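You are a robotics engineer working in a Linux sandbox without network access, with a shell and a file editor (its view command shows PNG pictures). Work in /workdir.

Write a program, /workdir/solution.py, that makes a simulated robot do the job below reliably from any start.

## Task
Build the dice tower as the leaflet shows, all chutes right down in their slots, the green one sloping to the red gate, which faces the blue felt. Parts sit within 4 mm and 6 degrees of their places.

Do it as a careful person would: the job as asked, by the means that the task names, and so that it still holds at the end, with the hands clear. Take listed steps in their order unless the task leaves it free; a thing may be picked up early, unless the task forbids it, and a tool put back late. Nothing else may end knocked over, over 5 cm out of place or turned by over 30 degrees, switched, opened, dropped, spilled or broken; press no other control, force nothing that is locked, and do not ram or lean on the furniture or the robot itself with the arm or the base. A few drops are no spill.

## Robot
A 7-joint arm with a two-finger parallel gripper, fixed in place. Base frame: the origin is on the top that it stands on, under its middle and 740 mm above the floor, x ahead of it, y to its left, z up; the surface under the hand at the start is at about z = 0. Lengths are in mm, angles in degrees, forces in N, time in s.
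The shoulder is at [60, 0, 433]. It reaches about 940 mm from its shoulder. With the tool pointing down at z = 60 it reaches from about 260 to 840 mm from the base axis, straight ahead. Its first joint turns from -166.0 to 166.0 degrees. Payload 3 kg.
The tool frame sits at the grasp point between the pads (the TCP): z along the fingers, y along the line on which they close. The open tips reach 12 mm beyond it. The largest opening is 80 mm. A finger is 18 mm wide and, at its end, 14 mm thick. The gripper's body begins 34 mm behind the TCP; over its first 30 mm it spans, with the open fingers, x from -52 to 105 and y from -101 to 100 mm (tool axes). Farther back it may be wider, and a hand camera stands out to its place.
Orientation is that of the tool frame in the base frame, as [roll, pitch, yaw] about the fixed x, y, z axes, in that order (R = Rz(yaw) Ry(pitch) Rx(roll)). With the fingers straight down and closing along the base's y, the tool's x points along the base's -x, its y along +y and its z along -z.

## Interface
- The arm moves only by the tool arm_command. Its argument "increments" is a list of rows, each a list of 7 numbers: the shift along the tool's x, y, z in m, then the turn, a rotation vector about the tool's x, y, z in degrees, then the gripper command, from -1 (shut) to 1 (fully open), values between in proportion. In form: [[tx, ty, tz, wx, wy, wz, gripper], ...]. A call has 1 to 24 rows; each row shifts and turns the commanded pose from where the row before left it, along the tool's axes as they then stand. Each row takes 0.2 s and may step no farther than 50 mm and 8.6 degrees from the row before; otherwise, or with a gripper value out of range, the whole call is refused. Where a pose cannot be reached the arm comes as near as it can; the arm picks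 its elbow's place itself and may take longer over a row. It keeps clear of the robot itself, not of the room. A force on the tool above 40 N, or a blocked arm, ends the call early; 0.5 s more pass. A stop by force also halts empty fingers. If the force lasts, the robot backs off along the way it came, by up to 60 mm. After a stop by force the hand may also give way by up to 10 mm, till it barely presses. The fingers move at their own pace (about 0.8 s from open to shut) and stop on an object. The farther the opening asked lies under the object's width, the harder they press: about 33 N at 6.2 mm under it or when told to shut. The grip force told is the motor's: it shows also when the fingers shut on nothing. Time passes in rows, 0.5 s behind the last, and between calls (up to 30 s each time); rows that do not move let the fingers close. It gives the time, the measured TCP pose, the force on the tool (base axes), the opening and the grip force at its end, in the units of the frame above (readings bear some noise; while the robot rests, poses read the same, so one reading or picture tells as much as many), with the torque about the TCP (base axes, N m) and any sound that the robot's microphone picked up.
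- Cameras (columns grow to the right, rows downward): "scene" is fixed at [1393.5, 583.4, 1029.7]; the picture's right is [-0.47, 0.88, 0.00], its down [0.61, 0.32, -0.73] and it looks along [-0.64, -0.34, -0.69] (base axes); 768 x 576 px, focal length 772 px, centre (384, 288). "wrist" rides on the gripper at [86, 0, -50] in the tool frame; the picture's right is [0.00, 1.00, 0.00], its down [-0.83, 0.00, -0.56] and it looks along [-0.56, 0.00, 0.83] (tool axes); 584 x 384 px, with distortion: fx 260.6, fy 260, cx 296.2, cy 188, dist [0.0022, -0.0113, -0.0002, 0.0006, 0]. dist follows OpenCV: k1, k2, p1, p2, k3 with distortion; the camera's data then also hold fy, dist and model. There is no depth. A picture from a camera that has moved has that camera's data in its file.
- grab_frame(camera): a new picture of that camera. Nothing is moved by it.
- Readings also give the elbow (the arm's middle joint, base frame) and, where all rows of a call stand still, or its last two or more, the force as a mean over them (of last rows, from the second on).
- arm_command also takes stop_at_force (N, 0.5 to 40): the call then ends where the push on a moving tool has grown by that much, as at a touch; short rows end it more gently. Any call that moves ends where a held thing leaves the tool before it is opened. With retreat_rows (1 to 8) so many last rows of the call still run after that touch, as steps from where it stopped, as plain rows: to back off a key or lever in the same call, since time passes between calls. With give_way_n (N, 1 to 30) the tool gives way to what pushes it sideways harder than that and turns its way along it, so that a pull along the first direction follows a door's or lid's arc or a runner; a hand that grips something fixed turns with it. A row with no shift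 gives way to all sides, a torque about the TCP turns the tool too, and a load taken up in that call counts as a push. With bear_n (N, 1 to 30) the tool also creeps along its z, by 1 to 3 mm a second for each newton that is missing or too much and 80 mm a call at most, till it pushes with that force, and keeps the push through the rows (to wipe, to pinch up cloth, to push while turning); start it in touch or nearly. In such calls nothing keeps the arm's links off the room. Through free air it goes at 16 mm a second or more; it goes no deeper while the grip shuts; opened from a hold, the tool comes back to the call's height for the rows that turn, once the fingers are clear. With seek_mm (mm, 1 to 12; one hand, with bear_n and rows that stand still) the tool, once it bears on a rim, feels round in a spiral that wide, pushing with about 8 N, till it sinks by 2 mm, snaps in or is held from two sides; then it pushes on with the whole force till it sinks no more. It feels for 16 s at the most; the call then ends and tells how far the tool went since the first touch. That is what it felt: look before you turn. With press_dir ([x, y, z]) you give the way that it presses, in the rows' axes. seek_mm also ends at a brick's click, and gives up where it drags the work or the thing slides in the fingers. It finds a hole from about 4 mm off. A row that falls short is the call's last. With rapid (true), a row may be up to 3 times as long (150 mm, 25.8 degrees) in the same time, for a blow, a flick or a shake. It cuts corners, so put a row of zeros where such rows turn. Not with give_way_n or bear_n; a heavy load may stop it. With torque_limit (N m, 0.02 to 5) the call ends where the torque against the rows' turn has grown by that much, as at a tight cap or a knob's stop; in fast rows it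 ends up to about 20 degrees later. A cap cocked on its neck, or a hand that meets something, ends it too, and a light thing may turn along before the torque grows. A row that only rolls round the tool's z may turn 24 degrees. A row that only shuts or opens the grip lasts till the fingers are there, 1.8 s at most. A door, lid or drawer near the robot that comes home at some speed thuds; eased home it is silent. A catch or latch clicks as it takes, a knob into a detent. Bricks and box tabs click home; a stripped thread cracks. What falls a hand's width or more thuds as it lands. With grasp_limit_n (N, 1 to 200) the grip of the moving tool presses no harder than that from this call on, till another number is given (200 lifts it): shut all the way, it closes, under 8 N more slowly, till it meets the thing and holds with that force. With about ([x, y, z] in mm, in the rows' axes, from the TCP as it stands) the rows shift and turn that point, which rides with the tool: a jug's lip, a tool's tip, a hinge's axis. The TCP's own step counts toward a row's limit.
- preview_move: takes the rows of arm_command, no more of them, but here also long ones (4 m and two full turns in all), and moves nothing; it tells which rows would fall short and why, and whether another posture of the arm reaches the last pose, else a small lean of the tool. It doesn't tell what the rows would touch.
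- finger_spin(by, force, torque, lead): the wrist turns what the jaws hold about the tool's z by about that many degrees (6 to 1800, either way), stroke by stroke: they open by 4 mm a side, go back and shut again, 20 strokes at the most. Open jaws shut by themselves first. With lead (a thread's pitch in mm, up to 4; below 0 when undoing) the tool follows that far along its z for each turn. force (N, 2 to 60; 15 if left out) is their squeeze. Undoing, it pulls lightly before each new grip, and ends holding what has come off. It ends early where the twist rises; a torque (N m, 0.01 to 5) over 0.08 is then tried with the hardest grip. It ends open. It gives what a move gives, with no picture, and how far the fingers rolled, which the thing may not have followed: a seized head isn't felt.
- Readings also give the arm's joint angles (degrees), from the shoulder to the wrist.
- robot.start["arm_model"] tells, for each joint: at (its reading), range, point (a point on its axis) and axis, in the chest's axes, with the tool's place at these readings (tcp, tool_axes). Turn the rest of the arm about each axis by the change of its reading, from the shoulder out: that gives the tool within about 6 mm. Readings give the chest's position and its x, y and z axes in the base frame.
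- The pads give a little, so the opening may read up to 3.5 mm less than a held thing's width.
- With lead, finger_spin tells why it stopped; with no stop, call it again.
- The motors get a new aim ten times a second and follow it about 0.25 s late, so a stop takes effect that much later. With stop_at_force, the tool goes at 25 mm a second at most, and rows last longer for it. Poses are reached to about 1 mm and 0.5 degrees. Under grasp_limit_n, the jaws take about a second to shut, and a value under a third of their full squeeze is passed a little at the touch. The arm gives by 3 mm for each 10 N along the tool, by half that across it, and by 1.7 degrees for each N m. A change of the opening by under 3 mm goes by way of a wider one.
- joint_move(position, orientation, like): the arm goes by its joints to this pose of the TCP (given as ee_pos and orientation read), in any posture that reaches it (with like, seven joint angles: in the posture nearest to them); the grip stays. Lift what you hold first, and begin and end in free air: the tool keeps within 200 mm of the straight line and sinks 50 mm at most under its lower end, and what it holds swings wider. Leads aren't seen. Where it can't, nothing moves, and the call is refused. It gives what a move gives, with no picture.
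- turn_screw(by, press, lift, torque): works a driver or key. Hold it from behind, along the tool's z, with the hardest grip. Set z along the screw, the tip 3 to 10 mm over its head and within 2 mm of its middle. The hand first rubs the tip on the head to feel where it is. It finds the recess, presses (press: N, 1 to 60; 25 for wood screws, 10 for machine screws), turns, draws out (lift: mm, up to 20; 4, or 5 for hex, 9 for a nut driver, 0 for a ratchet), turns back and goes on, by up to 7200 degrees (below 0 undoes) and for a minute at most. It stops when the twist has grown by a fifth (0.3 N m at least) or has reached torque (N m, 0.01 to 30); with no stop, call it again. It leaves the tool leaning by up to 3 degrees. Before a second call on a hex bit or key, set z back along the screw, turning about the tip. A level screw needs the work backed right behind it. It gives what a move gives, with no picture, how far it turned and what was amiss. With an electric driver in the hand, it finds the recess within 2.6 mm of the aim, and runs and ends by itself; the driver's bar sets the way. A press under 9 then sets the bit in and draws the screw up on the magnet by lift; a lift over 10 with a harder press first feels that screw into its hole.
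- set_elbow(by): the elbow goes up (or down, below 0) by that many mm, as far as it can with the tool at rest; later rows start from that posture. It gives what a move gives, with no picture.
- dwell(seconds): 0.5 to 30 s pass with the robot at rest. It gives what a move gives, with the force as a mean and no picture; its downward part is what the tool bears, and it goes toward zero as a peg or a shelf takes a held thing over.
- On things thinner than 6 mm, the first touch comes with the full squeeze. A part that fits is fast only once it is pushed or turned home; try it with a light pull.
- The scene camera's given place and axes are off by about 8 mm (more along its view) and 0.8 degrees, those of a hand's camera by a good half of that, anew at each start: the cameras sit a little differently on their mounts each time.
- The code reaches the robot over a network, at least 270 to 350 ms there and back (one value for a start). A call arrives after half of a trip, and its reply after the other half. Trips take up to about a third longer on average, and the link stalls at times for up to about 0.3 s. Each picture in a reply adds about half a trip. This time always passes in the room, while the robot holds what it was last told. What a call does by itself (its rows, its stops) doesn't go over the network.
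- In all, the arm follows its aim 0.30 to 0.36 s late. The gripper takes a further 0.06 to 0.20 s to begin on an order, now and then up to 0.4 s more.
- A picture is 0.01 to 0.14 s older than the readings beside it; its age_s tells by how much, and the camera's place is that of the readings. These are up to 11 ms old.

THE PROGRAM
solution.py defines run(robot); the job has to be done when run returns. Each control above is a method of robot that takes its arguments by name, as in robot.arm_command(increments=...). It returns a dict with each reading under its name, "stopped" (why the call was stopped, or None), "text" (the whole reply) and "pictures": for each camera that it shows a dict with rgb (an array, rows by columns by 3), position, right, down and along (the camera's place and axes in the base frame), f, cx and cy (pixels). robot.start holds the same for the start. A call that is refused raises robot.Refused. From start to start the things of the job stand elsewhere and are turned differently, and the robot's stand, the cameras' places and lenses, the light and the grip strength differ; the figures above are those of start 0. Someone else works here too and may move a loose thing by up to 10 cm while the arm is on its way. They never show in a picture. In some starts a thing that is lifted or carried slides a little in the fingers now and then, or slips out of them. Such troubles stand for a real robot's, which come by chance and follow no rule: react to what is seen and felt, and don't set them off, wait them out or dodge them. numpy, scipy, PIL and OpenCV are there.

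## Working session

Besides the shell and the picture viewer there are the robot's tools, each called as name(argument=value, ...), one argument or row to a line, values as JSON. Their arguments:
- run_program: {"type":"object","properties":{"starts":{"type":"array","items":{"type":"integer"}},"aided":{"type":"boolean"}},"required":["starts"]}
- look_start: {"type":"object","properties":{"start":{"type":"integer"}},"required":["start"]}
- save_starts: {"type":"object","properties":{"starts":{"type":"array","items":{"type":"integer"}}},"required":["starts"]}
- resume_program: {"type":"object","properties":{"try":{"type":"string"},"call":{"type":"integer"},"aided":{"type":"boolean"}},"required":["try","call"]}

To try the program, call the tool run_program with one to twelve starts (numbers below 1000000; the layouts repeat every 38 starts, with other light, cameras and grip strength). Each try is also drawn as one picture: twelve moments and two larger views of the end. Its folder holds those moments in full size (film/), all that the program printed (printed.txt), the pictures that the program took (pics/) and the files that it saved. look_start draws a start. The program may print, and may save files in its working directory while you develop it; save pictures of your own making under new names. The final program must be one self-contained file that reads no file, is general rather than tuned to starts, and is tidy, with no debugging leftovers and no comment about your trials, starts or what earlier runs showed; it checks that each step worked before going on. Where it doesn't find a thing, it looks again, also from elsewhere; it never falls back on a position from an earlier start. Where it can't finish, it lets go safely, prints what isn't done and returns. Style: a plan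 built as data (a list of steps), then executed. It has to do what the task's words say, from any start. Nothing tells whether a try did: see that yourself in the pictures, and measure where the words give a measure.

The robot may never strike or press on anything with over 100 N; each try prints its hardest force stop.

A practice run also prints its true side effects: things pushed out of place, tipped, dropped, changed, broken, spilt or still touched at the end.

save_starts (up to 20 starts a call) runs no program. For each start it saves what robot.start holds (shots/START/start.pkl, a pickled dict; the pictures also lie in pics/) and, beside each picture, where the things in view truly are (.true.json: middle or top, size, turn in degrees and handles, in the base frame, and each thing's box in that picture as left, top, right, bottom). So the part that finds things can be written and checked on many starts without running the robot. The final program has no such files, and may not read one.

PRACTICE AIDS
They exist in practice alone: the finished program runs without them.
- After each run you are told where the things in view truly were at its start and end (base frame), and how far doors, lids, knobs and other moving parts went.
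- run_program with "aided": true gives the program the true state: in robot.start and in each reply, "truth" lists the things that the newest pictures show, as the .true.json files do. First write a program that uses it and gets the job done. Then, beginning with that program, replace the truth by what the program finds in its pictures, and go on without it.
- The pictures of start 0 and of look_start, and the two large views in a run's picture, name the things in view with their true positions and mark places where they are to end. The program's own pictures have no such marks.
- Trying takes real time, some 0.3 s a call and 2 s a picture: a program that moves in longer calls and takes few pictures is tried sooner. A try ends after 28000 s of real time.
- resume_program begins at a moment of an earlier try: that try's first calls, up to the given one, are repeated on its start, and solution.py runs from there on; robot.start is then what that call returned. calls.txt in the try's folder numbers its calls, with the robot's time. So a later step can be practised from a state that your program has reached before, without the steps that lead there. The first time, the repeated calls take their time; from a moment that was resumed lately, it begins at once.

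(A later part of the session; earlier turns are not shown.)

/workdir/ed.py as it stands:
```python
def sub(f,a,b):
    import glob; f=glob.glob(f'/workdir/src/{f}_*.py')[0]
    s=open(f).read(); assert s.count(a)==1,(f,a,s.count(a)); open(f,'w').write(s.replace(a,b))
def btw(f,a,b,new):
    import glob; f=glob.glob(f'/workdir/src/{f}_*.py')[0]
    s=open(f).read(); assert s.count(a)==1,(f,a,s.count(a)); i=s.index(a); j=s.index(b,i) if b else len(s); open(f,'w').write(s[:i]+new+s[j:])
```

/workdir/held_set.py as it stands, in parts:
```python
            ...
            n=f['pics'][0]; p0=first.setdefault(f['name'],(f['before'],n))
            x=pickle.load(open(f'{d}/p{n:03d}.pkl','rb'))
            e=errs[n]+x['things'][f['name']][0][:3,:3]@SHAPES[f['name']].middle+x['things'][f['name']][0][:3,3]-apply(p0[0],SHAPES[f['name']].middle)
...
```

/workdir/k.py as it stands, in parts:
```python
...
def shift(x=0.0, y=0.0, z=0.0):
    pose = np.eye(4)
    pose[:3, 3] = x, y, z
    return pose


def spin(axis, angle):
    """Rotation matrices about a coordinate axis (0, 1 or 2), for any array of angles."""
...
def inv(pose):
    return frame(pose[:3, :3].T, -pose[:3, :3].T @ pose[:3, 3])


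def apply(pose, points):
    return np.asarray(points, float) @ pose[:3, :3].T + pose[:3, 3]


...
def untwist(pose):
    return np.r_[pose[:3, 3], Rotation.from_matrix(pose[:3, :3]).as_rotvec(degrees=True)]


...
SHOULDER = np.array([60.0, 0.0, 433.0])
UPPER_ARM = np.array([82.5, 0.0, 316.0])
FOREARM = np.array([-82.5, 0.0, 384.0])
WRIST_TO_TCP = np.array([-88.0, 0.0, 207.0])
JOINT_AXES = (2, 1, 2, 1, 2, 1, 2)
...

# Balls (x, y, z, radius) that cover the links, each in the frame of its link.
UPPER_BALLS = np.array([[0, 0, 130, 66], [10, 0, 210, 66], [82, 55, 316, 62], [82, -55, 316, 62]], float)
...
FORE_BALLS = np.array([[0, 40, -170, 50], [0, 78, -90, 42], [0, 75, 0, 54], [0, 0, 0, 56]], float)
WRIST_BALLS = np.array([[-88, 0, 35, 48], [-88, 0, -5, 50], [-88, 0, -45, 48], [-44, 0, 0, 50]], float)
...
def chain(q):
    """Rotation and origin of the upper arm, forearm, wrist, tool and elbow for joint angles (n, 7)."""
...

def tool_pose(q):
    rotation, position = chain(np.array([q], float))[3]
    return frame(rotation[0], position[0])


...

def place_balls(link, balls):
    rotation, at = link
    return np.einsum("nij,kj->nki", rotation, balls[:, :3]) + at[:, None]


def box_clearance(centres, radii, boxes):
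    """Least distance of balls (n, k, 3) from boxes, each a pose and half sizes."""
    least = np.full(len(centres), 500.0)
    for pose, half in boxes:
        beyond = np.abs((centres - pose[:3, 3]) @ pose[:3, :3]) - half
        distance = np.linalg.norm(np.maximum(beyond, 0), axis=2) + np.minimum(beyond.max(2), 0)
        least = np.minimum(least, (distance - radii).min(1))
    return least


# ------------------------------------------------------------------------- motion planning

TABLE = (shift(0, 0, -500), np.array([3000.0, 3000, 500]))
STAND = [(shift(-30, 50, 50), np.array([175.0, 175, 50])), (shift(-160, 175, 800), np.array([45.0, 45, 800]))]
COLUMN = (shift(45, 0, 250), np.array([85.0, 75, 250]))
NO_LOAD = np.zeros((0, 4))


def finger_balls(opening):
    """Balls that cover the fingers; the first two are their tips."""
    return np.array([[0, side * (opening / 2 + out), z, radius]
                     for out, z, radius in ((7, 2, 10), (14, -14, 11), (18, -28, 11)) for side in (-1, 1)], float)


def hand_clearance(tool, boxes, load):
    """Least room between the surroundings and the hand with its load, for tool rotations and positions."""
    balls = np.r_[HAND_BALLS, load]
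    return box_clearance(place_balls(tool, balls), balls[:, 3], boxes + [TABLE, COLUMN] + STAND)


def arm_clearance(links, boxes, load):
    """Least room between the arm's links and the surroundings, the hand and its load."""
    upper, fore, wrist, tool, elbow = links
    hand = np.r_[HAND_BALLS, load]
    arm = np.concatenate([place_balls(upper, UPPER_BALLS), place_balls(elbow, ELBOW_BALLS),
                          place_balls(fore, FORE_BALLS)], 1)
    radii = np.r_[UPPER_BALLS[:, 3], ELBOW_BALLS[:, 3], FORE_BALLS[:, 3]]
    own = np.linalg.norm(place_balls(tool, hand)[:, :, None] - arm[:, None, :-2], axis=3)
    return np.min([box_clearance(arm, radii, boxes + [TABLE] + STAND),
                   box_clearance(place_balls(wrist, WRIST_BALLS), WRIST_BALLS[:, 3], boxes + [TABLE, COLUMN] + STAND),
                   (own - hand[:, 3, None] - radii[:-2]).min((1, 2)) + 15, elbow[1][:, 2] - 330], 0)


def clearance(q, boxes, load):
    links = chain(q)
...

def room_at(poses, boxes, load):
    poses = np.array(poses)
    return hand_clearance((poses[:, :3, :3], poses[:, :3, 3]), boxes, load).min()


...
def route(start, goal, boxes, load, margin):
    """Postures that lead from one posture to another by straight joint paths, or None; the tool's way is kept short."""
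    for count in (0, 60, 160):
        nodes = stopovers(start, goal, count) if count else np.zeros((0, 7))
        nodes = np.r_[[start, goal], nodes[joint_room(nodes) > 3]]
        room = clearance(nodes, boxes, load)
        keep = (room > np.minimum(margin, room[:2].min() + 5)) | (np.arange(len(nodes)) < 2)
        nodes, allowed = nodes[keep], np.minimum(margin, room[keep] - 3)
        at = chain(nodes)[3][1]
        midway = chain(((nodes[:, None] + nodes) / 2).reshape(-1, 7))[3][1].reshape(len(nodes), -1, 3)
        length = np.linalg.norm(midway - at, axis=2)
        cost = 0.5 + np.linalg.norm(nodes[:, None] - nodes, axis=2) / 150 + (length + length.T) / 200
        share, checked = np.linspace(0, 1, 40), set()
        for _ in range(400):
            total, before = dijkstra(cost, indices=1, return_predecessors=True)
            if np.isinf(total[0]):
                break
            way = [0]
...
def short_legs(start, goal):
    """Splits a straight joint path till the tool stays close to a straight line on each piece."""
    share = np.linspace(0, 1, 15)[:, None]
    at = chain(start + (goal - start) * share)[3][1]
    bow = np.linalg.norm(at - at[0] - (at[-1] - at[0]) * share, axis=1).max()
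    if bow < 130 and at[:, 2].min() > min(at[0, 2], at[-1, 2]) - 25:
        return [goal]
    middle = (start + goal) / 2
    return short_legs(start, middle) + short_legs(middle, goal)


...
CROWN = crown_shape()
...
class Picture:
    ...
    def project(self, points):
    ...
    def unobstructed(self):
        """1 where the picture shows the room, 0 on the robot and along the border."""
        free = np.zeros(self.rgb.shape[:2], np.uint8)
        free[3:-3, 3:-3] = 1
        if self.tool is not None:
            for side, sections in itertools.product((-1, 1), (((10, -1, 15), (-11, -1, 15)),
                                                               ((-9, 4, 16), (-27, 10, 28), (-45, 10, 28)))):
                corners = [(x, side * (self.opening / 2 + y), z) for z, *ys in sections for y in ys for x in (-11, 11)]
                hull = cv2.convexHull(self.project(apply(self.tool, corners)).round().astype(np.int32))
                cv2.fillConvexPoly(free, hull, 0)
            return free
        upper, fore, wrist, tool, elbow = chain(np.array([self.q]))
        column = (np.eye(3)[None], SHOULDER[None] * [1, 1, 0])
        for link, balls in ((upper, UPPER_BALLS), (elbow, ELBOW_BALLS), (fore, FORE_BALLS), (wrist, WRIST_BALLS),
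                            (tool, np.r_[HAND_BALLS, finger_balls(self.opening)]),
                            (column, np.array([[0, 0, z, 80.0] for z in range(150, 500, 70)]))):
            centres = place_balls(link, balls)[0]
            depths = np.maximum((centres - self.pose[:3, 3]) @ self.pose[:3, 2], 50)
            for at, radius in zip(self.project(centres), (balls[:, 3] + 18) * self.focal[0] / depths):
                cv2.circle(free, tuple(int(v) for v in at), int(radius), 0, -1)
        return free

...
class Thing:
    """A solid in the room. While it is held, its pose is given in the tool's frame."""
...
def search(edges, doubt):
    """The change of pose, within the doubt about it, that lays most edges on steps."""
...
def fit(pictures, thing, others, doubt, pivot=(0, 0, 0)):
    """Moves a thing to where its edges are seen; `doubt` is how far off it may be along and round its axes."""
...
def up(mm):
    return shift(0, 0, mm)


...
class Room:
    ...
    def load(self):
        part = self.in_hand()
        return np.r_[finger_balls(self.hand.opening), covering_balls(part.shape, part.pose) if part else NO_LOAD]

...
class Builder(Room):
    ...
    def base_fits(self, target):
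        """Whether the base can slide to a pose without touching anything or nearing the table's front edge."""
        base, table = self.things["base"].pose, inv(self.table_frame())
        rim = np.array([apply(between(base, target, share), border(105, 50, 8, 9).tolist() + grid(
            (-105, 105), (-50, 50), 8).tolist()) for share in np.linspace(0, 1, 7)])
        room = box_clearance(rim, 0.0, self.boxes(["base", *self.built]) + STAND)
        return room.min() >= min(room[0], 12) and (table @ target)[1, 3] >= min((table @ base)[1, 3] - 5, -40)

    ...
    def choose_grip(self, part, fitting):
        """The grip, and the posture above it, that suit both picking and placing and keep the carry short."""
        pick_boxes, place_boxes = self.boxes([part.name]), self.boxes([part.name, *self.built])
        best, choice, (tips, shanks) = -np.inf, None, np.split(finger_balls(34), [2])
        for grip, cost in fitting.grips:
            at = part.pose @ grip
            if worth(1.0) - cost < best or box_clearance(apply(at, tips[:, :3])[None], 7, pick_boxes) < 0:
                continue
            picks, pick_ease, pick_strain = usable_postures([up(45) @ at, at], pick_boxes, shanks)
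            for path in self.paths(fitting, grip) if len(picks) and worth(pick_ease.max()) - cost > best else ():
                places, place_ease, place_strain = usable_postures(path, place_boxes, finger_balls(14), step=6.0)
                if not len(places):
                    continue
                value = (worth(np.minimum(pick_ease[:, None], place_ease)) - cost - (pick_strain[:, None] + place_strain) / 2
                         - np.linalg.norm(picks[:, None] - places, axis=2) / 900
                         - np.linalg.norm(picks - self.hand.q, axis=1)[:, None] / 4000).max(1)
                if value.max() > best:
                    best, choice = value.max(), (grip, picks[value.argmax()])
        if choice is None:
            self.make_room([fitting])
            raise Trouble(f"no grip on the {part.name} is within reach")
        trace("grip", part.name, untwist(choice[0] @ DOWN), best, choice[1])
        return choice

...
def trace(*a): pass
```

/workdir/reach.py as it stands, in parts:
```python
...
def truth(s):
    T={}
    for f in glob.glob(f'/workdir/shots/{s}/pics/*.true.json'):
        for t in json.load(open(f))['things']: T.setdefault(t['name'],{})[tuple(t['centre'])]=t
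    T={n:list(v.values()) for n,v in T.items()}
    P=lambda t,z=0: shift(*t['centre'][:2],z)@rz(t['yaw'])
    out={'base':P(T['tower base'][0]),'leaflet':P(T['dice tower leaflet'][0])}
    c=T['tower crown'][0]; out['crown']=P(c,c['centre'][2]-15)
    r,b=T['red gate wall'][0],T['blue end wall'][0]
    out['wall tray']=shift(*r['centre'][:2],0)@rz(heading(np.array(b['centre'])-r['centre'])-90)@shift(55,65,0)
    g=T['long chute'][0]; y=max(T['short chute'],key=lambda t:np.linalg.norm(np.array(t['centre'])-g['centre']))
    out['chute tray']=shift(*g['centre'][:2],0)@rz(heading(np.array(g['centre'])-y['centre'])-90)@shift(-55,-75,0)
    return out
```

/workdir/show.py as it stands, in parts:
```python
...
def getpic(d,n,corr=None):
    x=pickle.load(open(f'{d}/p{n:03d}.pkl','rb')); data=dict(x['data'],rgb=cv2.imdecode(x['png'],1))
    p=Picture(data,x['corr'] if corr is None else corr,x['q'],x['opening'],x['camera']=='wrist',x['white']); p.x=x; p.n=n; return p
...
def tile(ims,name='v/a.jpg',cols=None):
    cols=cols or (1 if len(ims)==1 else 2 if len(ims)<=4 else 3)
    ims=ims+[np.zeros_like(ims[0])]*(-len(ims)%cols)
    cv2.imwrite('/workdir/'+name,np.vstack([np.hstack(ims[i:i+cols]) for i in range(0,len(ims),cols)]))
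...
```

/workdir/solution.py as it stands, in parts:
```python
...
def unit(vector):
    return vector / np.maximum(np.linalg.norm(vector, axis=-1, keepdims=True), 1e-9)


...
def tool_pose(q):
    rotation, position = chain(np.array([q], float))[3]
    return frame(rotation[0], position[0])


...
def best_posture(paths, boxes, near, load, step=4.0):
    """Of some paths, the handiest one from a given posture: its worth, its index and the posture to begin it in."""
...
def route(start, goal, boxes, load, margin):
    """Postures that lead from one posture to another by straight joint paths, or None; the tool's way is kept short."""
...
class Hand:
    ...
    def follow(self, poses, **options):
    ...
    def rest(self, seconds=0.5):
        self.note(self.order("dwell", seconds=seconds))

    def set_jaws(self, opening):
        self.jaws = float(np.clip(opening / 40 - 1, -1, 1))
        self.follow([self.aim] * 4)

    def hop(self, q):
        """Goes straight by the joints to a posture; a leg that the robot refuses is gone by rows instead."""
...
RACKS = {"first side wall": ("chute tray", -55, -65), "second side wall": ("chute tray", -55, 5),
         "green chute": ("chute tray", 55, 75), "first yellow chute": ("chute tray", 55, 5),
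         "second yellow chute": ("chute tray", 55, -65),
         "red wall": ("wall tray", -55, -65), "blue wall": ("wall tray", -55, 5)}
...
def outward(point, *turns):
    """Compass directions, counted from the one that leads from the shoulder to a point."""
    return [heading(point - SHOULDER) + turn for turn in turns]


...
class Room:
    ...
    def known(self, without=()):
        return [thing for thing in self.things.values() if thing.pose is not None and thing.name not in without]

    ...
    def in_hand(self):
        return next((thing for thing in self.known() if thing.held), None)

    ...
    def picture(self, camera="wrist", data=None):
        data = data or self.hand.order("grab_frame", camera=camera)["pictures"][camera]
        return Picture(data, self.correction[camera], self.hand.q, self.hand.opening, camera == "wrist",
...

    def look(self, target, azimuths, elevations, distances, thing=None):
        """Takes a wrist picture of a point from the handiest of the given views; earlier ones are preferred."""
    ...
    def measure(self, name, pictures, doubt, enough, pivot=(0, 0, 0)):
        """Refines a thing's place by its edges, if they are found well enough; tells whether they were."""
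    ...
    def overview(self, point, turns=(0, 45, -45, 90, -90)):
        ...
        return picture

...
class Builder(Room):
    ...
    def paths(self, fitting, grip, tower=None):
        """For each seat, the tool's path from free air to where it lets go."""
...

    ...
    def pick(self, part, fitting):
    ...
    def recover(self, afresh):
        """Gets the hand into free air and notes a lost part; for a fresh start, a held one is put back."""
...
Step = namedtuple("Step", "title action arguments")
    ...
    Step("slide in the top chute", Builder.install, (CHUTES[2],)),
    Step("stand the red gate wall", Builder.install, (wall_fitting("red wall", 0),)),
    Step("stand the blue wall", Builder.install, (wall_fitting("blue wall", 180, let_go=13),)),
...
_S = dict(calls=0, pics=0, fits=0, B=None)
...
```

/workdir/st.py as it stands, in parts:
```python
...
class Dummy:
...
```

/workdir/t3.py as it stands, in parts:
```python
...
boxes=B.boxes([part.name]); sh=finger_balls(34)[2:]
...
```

```bash
cd /workdir; cat > t4.py <<'E'
import glob,re,pickle
from k import *
np.set_printoptions(precision=1,suppress=True,linewidth=200)
Q=[]
for f in glob.glob('runs/0[12]*/trace.txt'):
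    for l in open(f):
        m=re.search(r' hop \[(.*?)\]',l)
        if m: Q.append(np.array(m[1].split(),float))
Q=np.array(Q)
bad=np.array([[-45.65,57.81,96.12,171.02,-78.32,59.17,-45.],[-44.4,80.04,90.5,170.81,-87.77,80.21,-41.],[-60.0, 29.6, 118.1, 173.6, -52.7, 33.2, -59.6],[-60.7, 29.5, 118.9, 173.7, -52.7, 33.2, -57.7],[22.35,-17.03,44.61,168.59,58.22,50.42,-153.],[-22.49,51.63,100.98,168.08,-82.93,82.41,-21.]])
def d(q):
    upper,fore,wrist,tool,elbow=chain(q)
    c=np.concatenate([place_balls(fore,FORE_BALLS),place_balls(wrist,WRIST_BALLS)],1); r=np.r_[FORE_BALLS[:,3],WRIST_BALLS[:,3]]
    sh=place_balls((spin(2,q[:,0]),upper[1]),np.array([[0,-70,0,0],[0,70,0,0],[0,0,0,0],[0,0,-100,0.]]))
    D=np.linalg.norm(c[:,:,None]-sh[:,None],axis=3)-r[:,None]-60
    return np.c_[D.min(1),box_clearance(c,r,[COLUMN]),box_clearance(c,r,STAND),D.min(2).argmin(1)]
print(np.c_[bad,d(bad)]); D=d(Q); print()
for i in np.argsort(D[:,:4].min(1))[:14]: print(Q[i],D[i])
E
python3 t4.py
```

```text
[[ -45.6   57.8   96.1  171.   -78.3   59.2  -45.   103.9  -28.2   35.9   74.9  -10.5  179.2    1. ]
 [ -44.4   80.    90.5  170.8  -87.8   80.2  -41.   103.7  -32.7   34.6   72.4   -0.1  182.8    1. ]
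 [ -60.    29.6  118.1  173.6  -52.7   33.2  -59.6   97.6   10.1   44.    80.5    0.7  152.2    1. ]
 [ -60.7   29.5  118.9  173.7  -52.7   33.2  -57.7   96.5   10.7   43.5   80.2    0.3  151.8    1. ]
 [  22.4  -17.    44.6  168.6   58.2   50.4 -153.   180.1   85.5  127.4  150.    94.1  157.8    3. ]
 [ -22.5   51.6  101.   168.1  -82.9   82.4  -21.   116.9  -14.2   49.4   89.8   15.9   94.8    1. ]]

[ 30.3 -40.7 -87.4 163.  -69.7  44.2 -49.3] [ 15.8 149.3  81.3 116.1  36.6 273.9   1. ]
[ 29.3 -33.  -85.2 163.5 -62.6  38.  -54. ] [ 20.7 151.1  84.2 118.1  33.5 276.3   1. ]
[  64.9  -30.4  -78.2  165.   -59.1   76.2 -181.8] [ 21.7 144.2  79.8 116.3  54.1 276.    1. ]
[ 51.8 -53.9 -86.2 159.8 -78.1  77.  -13.6] [ 26.9 161.3  93.1 135.   45.  300.5   1. ]
[-28.1   6.7  18.7 170.1 -66.4  14.6   4.9] [ 92.9  27.6  47.9  45.7  33.8 212.8   1. ]
[ -73.2   28.4   52.4  163.3  -63.    27.4 -125.7] [148.5  27.9  84.8  82.9  70.7 214.2   1. ]
[  54.7  -25.6  -76.3  162.7  -63.8   62.1 -196.5] [ 28.7 151.5  87.2 123.9  55.7 298.    1. ]
[-28.4   7.   18.8 169.6 -68.6  14.6   7.3] [ 92.8  29.6  48.8  46.9  35.2 212.7   1. ]
[  61.8  -24.8  -77.5  163.7  -57.5   72.2 -185.7] [ 30.1 151.8  87.8 122.5  62.5 281.    1. ]
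[  50.   -78.3  -89.6  159.1  -76.4   89.5 -139.7] [ 30.5 165.8  97.4 133.3  53.4 309.3   1. ]
[ 43.8 -22.1 -70.5 164.1 -59.7  59.1 -17.3] [ 31.4 145.   83.7 119.6  49.2 293.7   1. ]
[ 33.8 -24.5 -82.6 163.6 -53.   31.  -35.6] [ 32.3 158.2  92.8 124.7  40.2 282.1   1. ]
[  86.8  -30.5  -80.   163.7  -54.    76.5 -177.1] [ 32.4 155.8  91.3 128.6  63.4 274.2   1. ]
[-35.6  83.1 107.6 161.  -71.2  89.  -41. ] [154.4  32.7  90.5 150.9  30.8 194.2   1. ]
```

```bash
cd /workdir; ls runs/022_start71/film | tr '\n' ' '; ls -d runs/*start24 runs/*start51 runs/*start58; grep -h -B3 -A1 "left the tool" runs/*start24/trace.txt runs/020_start51/trace.txt runs/020_start58/trace.txt runs/022_start71/trace.txt | cut -c1-200 | grep -v TROUBLE; python3 - <<'E'
import cv2,glob,numpy as np
ims=[]
for r in ['022_start71','020_start58','020_start51',sorted(glob.glob('/workdir/runs/*start24'))[-1].split('/')[-1]]:
    f=sorted(glob.glob(f'/workdir/runs/{r}/film/*')); print(r,[x.split('/')[-1] for x in f[-3:]])
    ims.append(cv2.resize(cv2.imread(f[-1]),(800,600)))
cv2.imwrite('/workdir/v/a.jpg',np.vstack([np.hstack(ims[:2]),np.hstack(ims[2:])]))
E
```

```text
00_0s.png 01_14s.png 02_29s.png 03_54s.png 04_76s.png 05_89s.png 06_111s.png 07_125s.png 08_152s.png 09_185s.png 10_209s.png 11_243s.png runs/004_start24
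runs/005_start24
runs/006_start24
runs/008_start24
runs/009_start24
runs/010_start24
runs/011_start24
runs/012_start24
runs/015_start51
runs/020_start51
runs/020_start58
runs/021_start51
[156]   fit 59 first yellow chute held pics [40] q 0.89 n 48 [1.28 0.18 1.46 0.06 1.97 0.13] [0.93 0.14 1.28 0.21 0.71 0.18]
[156] slide 1.00 [-85.15 -50.26 116.57 137.37  -2.33  22.81  11.  ]
[158] SOUND heard thud
[159] STOP joint_move the held thing left the tool; the commanded pose is now the measured one
--
[129] pic 30 wrist
[129]   TRUTH held long chute err(tool) [-0.28  0.18  0.52] tilt 0 est 0.27 yaw -172.00 est -172.36
[130]   hop [  7.5  29.1  -1.8 102.8  14.3  28.9  30.8] [774.2  78.3 307.9] 5.10 263.50
[131] STOP joint_move the held thing left the tool; the commanded pose is now the  [0.00 -0.10 -0.30] [-0.02 0.02 0.01]
[131]   hop [  7.5  29.1  -1.8 102.7  14.5  29.   31.1] [774.   78.6 308. ] 0.00 264.70
[131] SOUND heard thud
[131] NOTE recover False
--
[290]   TRUTH held tower crown err(tool) [ 0.35 -0.35  0.85] tilt 0 est 0.18 yaw 7.00 est 6.55
[290]   fit 87 crown held pics [63] q 0.71 n 86 [-0.12  0.34  8.63  0.05 -0.03 -0.06] [0.14 0.11 0.09 0.1  0.1  0.09]
[290]   fit 88 crown held pics [63] q 0.74 n 86 [-0.15  0.15  0.19  0.13  0.05 -0.05] [0.17 0.09 0.15 0.13 0.15 0.12]
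[291] STOP joint_move the held thing left the tool; the commanded pose is now the  [0.40 -1.50 0.20] [0.00 0.00 0.03]
[291]   hop [-33.2  17.6  -5.1 123.6   1.4  38.6 -32.8] [ 505.  -352.1  255.6] 0.00 582.10
[291] NOTE recover False
--
[101]   TRUTH held slotted side wall err(tool) [ 0.76  0.09 -0.55] tilt 0 est 0.17 yaw -138.00 est -137.86
[102]   hop [  50.7  -26.3  -45.5  152.3  113.9  -24.  -158.1] [452.6 -76.9 356.4] 4.60 231.90
[103] NOTE hop by rows
[104] STOP arm_command stopped in row 9: the held thing left the tool; the commande [0.00 0.60 -0.70] [-0.01 0.01 0.01]
[104] SOUND heard thud
[104] NOTE recover False
022_start71 ['09_185s.png', '10_209s.png', '11_243s.png']
020_start58 ['09_447s.png', '10_623s.png', '11_698s.png']
020_start51 ['09_206s.png', '10_242s.png', '11_272s.png']
012_start24 ['09_589s.png', '10_606s.png', '11_606s.png']
```

View /workdir/v/a.jpg

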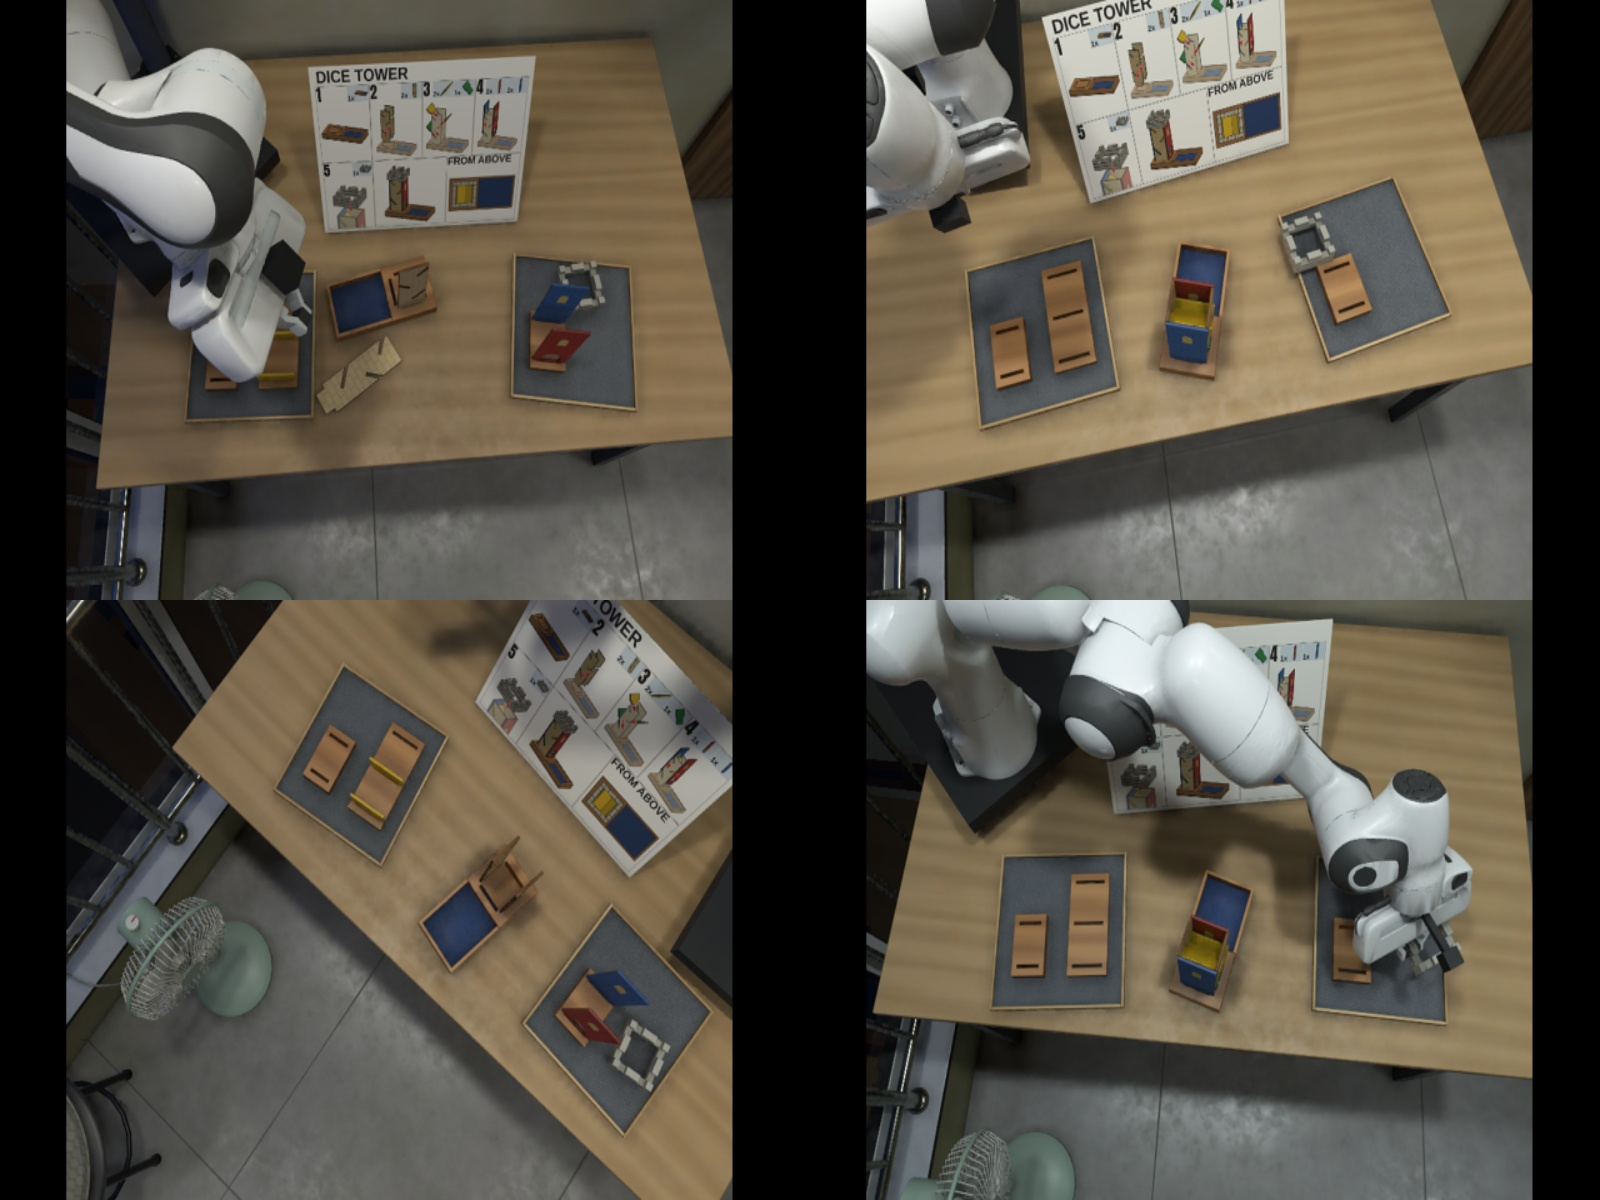

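```bash
cd /workdir; cat > e6.py <<'E'
from ed import sub,btw
btw('b','# Balls (x, y, z, radius) that cover','def tool_pose','''Links = namedtuple("Links", "shoulder upper elbow fore wrist tool")

# Balls (x, y, z, radius) that cover the links, each in the frame of its link.
BALLS = Links(*(np.array(balls, float) for balls in (
    [[0, 70, 0, 65], [0, -70, 0, 65]],
    [[0, 0, 130, 66], [10, 0, 210, 66], [82, 55, 316, 62], [82, -55, 316, 62]],
    [[-60, 0, 70, 64], [-82, 0, 140, 60]],
    [[0, 40, -170, 50], [0, 78, -90, 42], [0, 75, 0, 54], [0, 0, 0, 56]],
    [[-88, 0, 35, 48], [-88, 0, -5, 50], [-88, 0, -45, 48], [-44, 0, 0, 50]],
    [[0, y, z, r] for y in range(-84, 85, 21) for z, r in ((-53, 19), (-75, 22), (-98, 24))]
    + [[-41, y, z, 13] for y in (-7, 7) for z in (-57, -77)]
    + [[92, 0, -66, 20], [65, 0, -85, 10], [42, 0, -93, 10], [0, 0, -137, 47],
       [-18, -68, -137, 26], [18, -68, -137, 26], [0, 75, -127, 14]])))


def chain(q):
    """Rotation and origin of each link for joint angles (n, 7)."""
    turns = [spin(axis, q[:, i]) for i, axis in enumerate(JOINT_AXES)]
    upper = turns[0] @ turns[1] @ turns[2]
    fore = upper @ turns[3]
    wrist = fore @ turns[4] @ turns[5]
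    shoulder_at = np.tile(SHOULDER, (len(q), 1))
    elbow_at = shoulder_at + upper @ UPPER_ARM
    wrist_at = elbow_at + fore @ FOREARM
    return Links((turns[0], shoulder_at), (upper, shoulder_at), (fore, elbow_at), (fore @ turns[4], wrist_at),
                 (wrist, wrist_at), (wrist @ turns[6], wrist_at + wrist @ WRIST_TO_TCP))


''')
sub('b','chain(np.array([q], float))[3]','chain(np.array([q], float)).tool')
btw('b','def place_balls',None,'''def place_balls(link, balls):
    """Balls (k, 4) of a link at each of its places: (n, k, 4)."""
    rotation, at = link
    centres = np.einsum("nij,kj->nki", rotation, balls[:, :3]) + at[:, None]
    return np.dstack([centres, np.broadcast_to(balls[:, 3], centres.shape[:2])])


def ball_clearance(first, second):
    """Least distance between two sets of balls (n, k, 4)."""
    apart = np.linalg.norm(first[:, :, None, :3] - second[:, None, :, :3], axis=3)
    return (apart - first[:, :, None, 3] - second[:, None, :, 3]).min((1, 2))


def box_clearance(balls, boxes):
    """Least distance of balls (n, k, 4) from boxes, each a pose and half sizes."""
    least = np.full(len(balls), 500.0)
    for pose, half in boxes:
        beyond = np.abs((balls[..., :3] - pose[:3, 3]) @ pose[:3, :3]) - half
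        distance = np.linalg.norm(np.maximum(beyond, 0), axis=2) + np.minimum(beyond.max(2), 0)
        least = np.minimum(least, (distance - balls[..., 3]).min(1))
    return least


''')
btw('c','def hand_clearance','def room_at','''def hand_clearance(tool, boxes, load):
    """Least room between the surroundings and the hand with its load, for tool rotations and positions."""
    return box_clearance(place_balls(tool, np.r_[BALLS.tool, load]), boxes + [TABLE, COLUMN] + STAND)


def arm_clearance(links, boxes, load):
    """Least room between the arm's links and the surroundings, each other, the hand and its load."""
    shoulder, upper, elbow, fore, wrist = map(place_balls, links[:-1], BALLS)
    arm = np.hstack([upper, elbow, fore])
    return np.min([box_clearance(arm, boxes + [TABLE] + STAND), box_clearance(wrist, boxes + [TABLE, COLUMN] + STAND),
                   ball_clearance(place_balls(links.tool, np.r_[BALLS.tool, load]), arm[:, :-2]) + 15,
                   ball_clearance(fore, shoulder), links.elbow[1][:, 2] - 330], 0)


def clearance(q, boxes, load):
    links = chain(q)
    return np.minimum(arm_clearance(links, boxes, load), hand_clearance(links.tool, boxes, load))


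''')
sub('c','at = chain(nodes)[3][1]','at = chain(nodes).tool[1]')
sub('c','.reshape(-1, 7))[3][1]','.reshape(-1, 7)).tool[1]')
sub('c','* share)[3][1]','* share).tool[1]')
btw('e','        upper, fore, wrist, tool, elbow = chain','        return free\n\n    def index','''        links = chain(np.array([self.q]))
        balls = np.vstack([place_balls(link, own)[0] for link, own in zip(links, BALLS)]
                          + [place_balls(links.tool, finger_balls(self.opening))[0]]
                          + [(*SHOULDER[:2], z, 80) for z in range(150, 500, 70)])
        depths = np.maximum((balls[:, :3] - self.pose[:3, 3]) @ self.pose[:3, 2], 50)
        for at, radius in zip(self.project(balls[:, :3]), (balls[:, 3] + 18) * self.focal[0] / depths):
            cv2.circle(free, tuple(int(v) for v in at), int(radius), 0, -1)
''')
sub('h','room = box_clearance(rim, 0.0, self.boxes(["base", *self.built]) + STAND)','room = box_clearance(np.pad(rim, ((0, 0), (0, 0), (0, 1))), self.boxes(["base", *self.built]) + STAND)')
sub('h','box_clearance(apply(at, tips[:, :3])[None], 7, pick_boxes) < 0','box_clearance(np.c_[apply(at, tips[:, :3]), [7, 7]][None], pick_boxes) < 0')
E
python3 e6.py; python3 dev.py; python3 t3.py | head -14; cat > t5.py <<'E'
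from st import *
import time
# all crown-held pictures with truth
items=[]
for d in sorted(glob.glob('runs/02[02]*')+glob.glob('runs/01[5-9]*')):
    for f in sorted(glob.glob(d+'/p0[5-9]*.pkl')):
        x=pickle.load(open(f,'rb'))
        if x['things']['crown'][1] and x['opening']>5 and x['truth']:
            T=x['truth']['things'] if isinstance(x['truth'],dict) else x['truth']; c=[t for t in T if 'crown' in t['name']]
            if not c: continue
            p=getpic(d,int(f[-7:-4])); pose=x['things']['crown'][0]
            est=apply(p.tool@pose,CROWN.middle); dz=c[0]['centre'][2]-est[2]
            items.append((d,p,pose@up(dz if abs(dz)>2.5 else 0),dz))
print(len(items)); rng=np.random.default_rng(0); t0=time.time(); out=[]
for d,p,pose,dz in items[::2]:
    piv=inv(pose)[:3,3]
    prior=pose@shift(*piv)@shift(*(pose[:3,:3].T@X)*rng.normal(0,2))@up(rng.uniform(0,16))@shift(*-piv)
    trials=[Thing('crown',CROWN,prior@up(-sag),True) for sag in range(-12,22,4)]
    q=np.array([fit([p],t,[],(1.5,1.5,1.5,.4,.4,.3),piv).quality for t in trials])
    err=np.array([untwist(inv(pose)@t.pose) for t in trials]); b=q.argmax(); wrong=np.abs(err[:,2]-err[b,2])>3
    print(d[-12:],p.n,'%.1f'%dz,'q %.2f other %.2f'%(q[b],q[wrong].max()),err[b])
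print((time.time()-t0)/len(items[::2]))
E
python3 t5.py
```

```text
[  0.   0. 166.   0.  -0.   0.] 31 room 78.3 ease 0.25 [ 126.14   12.42  -57.92  147.86 -156.63  -27.53   59.  ]
[  0.   0. 166.   0.  -0. 180.] 19 room 78.3 ease 0.25 [ 126.14   12.42  -57.92  147.86 -156.63  -27.53 -121.  ]
[  0.     0.   167.38   0.   -10.     0.  ] 29 room 79.4 ease 0.18 [  62.86    9.12   -0.58  146.65 -159.45  -28.77   55.  ]
[  0.     0.   167.38  15.69  -0.   179.32] 20 room 79.6 ease 0.25 [ 88.42   8.23   0.   147.65 158.47 -27.53 -61.  ]
[  0.     0.   167.38   0.    10.     0.  ] 36 room 79.6 ease -0.0 [ 98.77   8.47 -11.32 147.3  161.93 -27.15 115.  ]
[  0.     0.   167.38 -15.69   0.   179.32] 25 room 79.4 ease 0.18 [  62.86    9.12   -0.58  146.65 -159.45  -28.77 -125.  ]
[  0.     0.   168.35   0.   -20.     0.  ] 38 room 79.7 ease 0.14 [  19.96  -25.02   56.22  170.46   62.38   47.2  -149.  ]
[  0.     0.   168.35  31.26  -0.   177.27] 21 room 80.0 ease -0.0 [100.01  11.51  -1.39 148.84 143.51 -32.05 -37.  ]
[  0.     0.   168.35   0.    20.     0.  ] 33 room 80.0 ease 0.01 [-68.72  19.55 143.7  172.74 -57.93  37.85 -41.  ]
[  0.     0.   168.35 -31.26   0.   177.27] 36 room 79.7 ease 0.14 [ 19.96 -25.02  56.22 170.46  62.38  47.2   31.  ]
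[  0.     0.   168.89   0.   -30.     0.  ] 55 room 79.1 ease 0.25 [  22.35  -17.03   44.61  168.59   58.22   50.42 -153.  ]
[  0.     0.   168.89  46.59  -0.   173.87] 21 room 79.5 ease -0.8 [ 146.87  -30.2   -66.33  169.06  -72.77   61.61 -205.  ]
[  0.     0.   168.89   0.    30.     0.  ] 30 room 79.5 ease 0.17 [-48.28  20.4  130.3  170.   -65.59  51.17 -29.  ]
[  0.     0.   168.89 -46.59   0.   173.87] 55 room 79.1 ease 0.25 [ 22.35 -17.03  44.61 168.59  58.22  50.42  27.  ]
83
/015_start40 65 0.1 q 0.83 other 0.40 [ 0.58 -0.47  0.08  0.06  0.21 -0.04]
/015_start40 67 0.3 q 0.82 other 0.37 [-0.04 -0.07 -0.04 -0.03 -0.05  0.05]
/015_start42 65 0.4 q 0.67 other 0.32 [-0.04 -0.01 -0.01  0.02 -0.08  0.08]
/015_start44 65 -0.3 q 0.71 other 0.33 [ 0.33  0.22 -0.23  0.07 -0.02 -0.25]
/015_start44 67 -0.2 q 0.64 other 0.37 [-0.15  0.2  -0.15 -0.27  0.13  0.14]
/015_start45 68 0.2 q 0.72 other 0.39 [ 0.14  0.11 -0.14  0.05 -0.15  0.05]
/015_start46 63 0.3 q 0.82 other 0.39 [ 0.4   0.03  0.02  0.07 -0.06 -0.06]
/015_start46 65 0.4 q 0.78 other 0.49 [-0.07  0.08 -0.09 -0.02  0.07  0.1 ]
/015_start47 64 -0.2 q 0.77 other 0.39 [ 0.14 -0.15 -0.08  0.01  0.03 -0.07]
/015_start49 65 -16.4 q 0.72 other 0.36 [-0.28 -0.71  0.52 -1.   -0.   -0.03]
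/015_start49 67 -15.5 q 0.79 other 0.40 [-0.18 -0.22  0.25 -0.05 -0.1  -0.14]
/015_start50 66 0.1 q 0.80 other 0.42 [ 0.1  -0.06 -0.18 -0.03 -0.12  0.08]
/015_start52 63 -0.7 q 0.79 other 0.40 [-0.14  0.09 -0.17  0.16  0.15  0.  ]
/015_start52 65 0.3 q 0.77 other 0.37 [ 0.1  -0.02  0.05  0.18  0.18 -0.09]
/018_start49 66 0.5 q 0.82 other 0.45 [-0.19 -0.19 -0.06 -0.09  0.04 -0.01]
/020_start53 63 -0.7 q 0.78 other 0.43 [-0.34  0.4  -0.4   0.11 -0.02 -0.09]
/020_start53 65 0.6 q 0.82 other 0.43 [-0.05  0.01 -0.08  0.05 -0.01 -0.05]
/020_start54 64 0.1 q 0.74 other 0.36 [-0.12 -0.05  0.14 -0.16  0.   -0.09]
/020_start56 63 -0.4 q 0.71 other 0.42 [-0.25 -0.42 -0.73 -0.21 -0.28 -0.15]
/020_start56 65 0.0 q 0.76 other 0.35 [ 0.01  0.04  0.    0.08 -0.06  0.05]
/020_start57 66 0.2 q 0.72 other 0.38 [-0.05  0.13  0.08  0.2   0.   -0.13]
/020_start58 63 -0.8 q 0.75 other 0.39 [-0.39  0.61 -0.18  0.23 -0.01 -0.04]
/020_start59 64 0.1 q 0.76 other 0.63 [ 0.    0.02 -0.06 -0.01  0.01 -0.04]
/020_start60 65 -0.2 q 0.68 other 0.33 [ 0.4   0.52  0.41  0.17  0.29 -0.14]
/020_start60 67 0.2 q 0.63 other 0.40 [ 0.06  0.   -0.07 -0.02 -0.14  0.01]
/020_start61 66 0.3 q 0.64 other 0.36 [ 0.03  0.21 -0.2   0.07 -0.24 -0.14]
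/022_start55 63 0.4 q 0.66 other 0.37 [ 0.02  0.03 -0.33 -0.04  0.01  0.05]
/022_start55 65 0.8 q 0.70 other 0.33 [-0.    0.02 -0.   -0.05  0.02 -0.05]
/022_start62 64 0.3 q 0.67 other 0.35 [-0.17 -0.37  0.01 -0.37  0.15 -0.04]
/022_start63 64 -0.9 q 0.81 other 0.41 [ 0.04 -0.16 -0.53 -0.18 -0.15 -0.17]
/022_start63 66 -0.2 q 0.78 other 0.44 [-0.2   0.1   0.04 -0.06  0.09  0.04]
/022_start64 64 -0.2 q 0.70 other 0.30 [ 0.08 -0.03 -0.09 -0.03 -0.   -0.01]
/022_start65 65 -0.3 q 0.81 other 0.47 [ 0.3  -0.05  0.19  0.05 -0.13 -0.15]
/022_start65 67 0.4 q 0.82 other 0.45 [ 0.02 -0.02 -0.   -0.03 -0.01 -0.03]
/022_start66 66 -0.0 q 0.69 other 0.38 [-0.34  0.1   0.23  0.06  0.07  0.08]
/022_start67 63 -0.0 q 0.83 other 0.70 [-0.09 -0.42 -0.04  0.32  0.04  0.18]
/022_start67 65 0.6 q 0.79 other 0.52 [-0.1  -0.01  0.15 -0.07  0.44 -0.03]
/022_start68 66 -0.4 q 0.63 other 0.36 [-0.06 -0.04  0.08  0.12  0.09 -0.06]
/022_start72 63 0.2 q 0.74 other 0.37 [ 0.14 -0.48  0.22  0.2  -0.14  0.06]
/022_start72 65 9.6 q 0.62 other 0.43 [-0.11  0.09  0.01  0.43  0.01  0.1 ]
/022_start72 67 9.7 q 0.62 other 0.45 [-0.12 -0.02 -0.46 -0.    0.15  0.04]
/022_start72 69 9.2 q 0.63 other 0.46 [ 0.02 -0.12  0.65  0.48 -0.08 -0.1 ]
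2.399446578252883
```

```bash
cd /workdir; cat > e7.py <<'E'
from ed import sub,btw
btw('h','        if part.shape is CROWN:\n            lower','    # ---- placing','''        pivot = inv(part.pose)[:3, 3]
        if part.shape is CROWN and not self.measure(part.name, [picture], (1, 1, 1, 0.4, 0.4, 0.3), 0.6, pivot):
            trials = [Thing(part.name, CROWN, part.pose @ up(-sag), True) for sag in range(-12, 22, 4)]
            quality = [fit([picture], trial, [], (1.5, 1.5, 1.5, 1, 1, 0.3), pivot).quality for trial in trials]
            if max(quality) > 0.53:
                part.pose = trials[np.argmax(quality)].pose

''')
E
python3 e7.py; python3 dev.py; cat > drop_tail.py <<'E'

# ======== drop data set ========
def _truth():
    T=_S['truth']; return T['things'] if isinstance(T,dict) else T
def _drop(B, fitting):
    rng=np.random.default_rng(int(abs(B.hand.robot.start['ee_pos'][0])*100)+len(B.racked))
    part=B.things[fitting.part]; hand=B.hand
    try:
        B.pick(part,fitting)
        _, index, q = best_posture(B.paths(fitting, inv(part.pose)), B.boxes(B.built), hand.q, finger_balls(14))
        way=[hand.q]+(route(hand.q,q,B.boxes(),B.load(),30.) or route(hand.q,q,B.boxes(),B.load(),15.))
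        u=rng.uniform(0.05,.95)*(len(way)-1); i=int(u)
        for w in way[1:i+1]: hand.hop(w)
        hand.hop(way[i]+(way[i+1]-way[i])*(u-i))
        d=unit((tool_pose(way[i+1])-hand.aim)[:3,3]*[1,1,0]); at=apply(hand.aim@part.pose,part.shape.middle)
        hand.jaws=0.
        hand.follow([shift(*d*k)@hand.aim for k in (12,24,36,36)])
        part.pose,part.held=None,False
        hand.set_jaws(80); hand.rest(1.5)
        trace('DROP',part.name,at)
        c=at*[1,1,0]; n0=_S['pics']
        B.overview(c); B.overview(c,(80,110,-80,-110))
        key={'side':'side wall','green':'long chute','yellow':'short chute','red':'red gate','blue':'blue end','crown':'crown'}
        nm=[v for k_,v in key.items() if k_ in part.name][0]
        B.picture('scene')
        _,n1=0,_S['pics']
        seen=[t for n in range(n0+1,n1+1) for t in pickle.load(open(f'p{n:03d}.pkl','rb'))['truth'] if nm in t['name'] and t['centre'][2]>-20]
        old=_S.setdefault('old',[])+[apply(t.pose,t.shape.middle) for t in B.known() if t.name in RACKS]
        seen=[t for t in seen if all(np.linalg.norm(np.array(t['centre'])-o)>6 for o in old)]
        rec=dict(name=part.name,at=at,over=list(range(n0+1,n1+1)),close=[],truth=seen[0] if seen else None)
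        if seen:
            c=np.array(seen[0]['centre'],float); _S['old'].append(c); trace('LIES',seen[0])
            B.margin=25.
            try:
                for turns,el in (((0,30,-30),(85,72)),((80,110,50),(55,65)),((-80,-110,-50),(55,65))):
                    rec['close'].append(B.look(c,outward(c,*turns),el,(220,260,300)).n)
            except Trouble as e: trace('TROUBLE',repr(e))
            B.margin=2.
        with open('drops.pkl','ab') as f: pickle.dump(rec,f)
    except Trouble as e:
        trace('TROUBLE',repr(e)); B.recover(False)
        if B.in_hand(): hand.set_jaws(80); part.pose,part.held=None,False
_F=[s.arguments[0] for s in PLAN if s.arguments and isinstance(s.arguments[0],Fitting)]
PLAN=PLAN[:3]+[Step('drop',_drop,(f,)) for f in _F[::-1]]
E
cat drop_tail.py >> solution.py; python3 -c "compile(open('/workdir/solution.py').read(),'s','exec')"; python3 -c "
import pickle;x=pickle.load(open('/workdir/runs/022_start72/p064.pkl','rb'));print(x['truth'][0])"
```

```text
{'name': 'tower base', 'centre': [466.0, 388.0, 14.0], 'size': [210.0, 100.0, 28.0], 'yaw': 147.0, 'tilt': 0, 'foot_top_z': [0.0, 28.0]}
```

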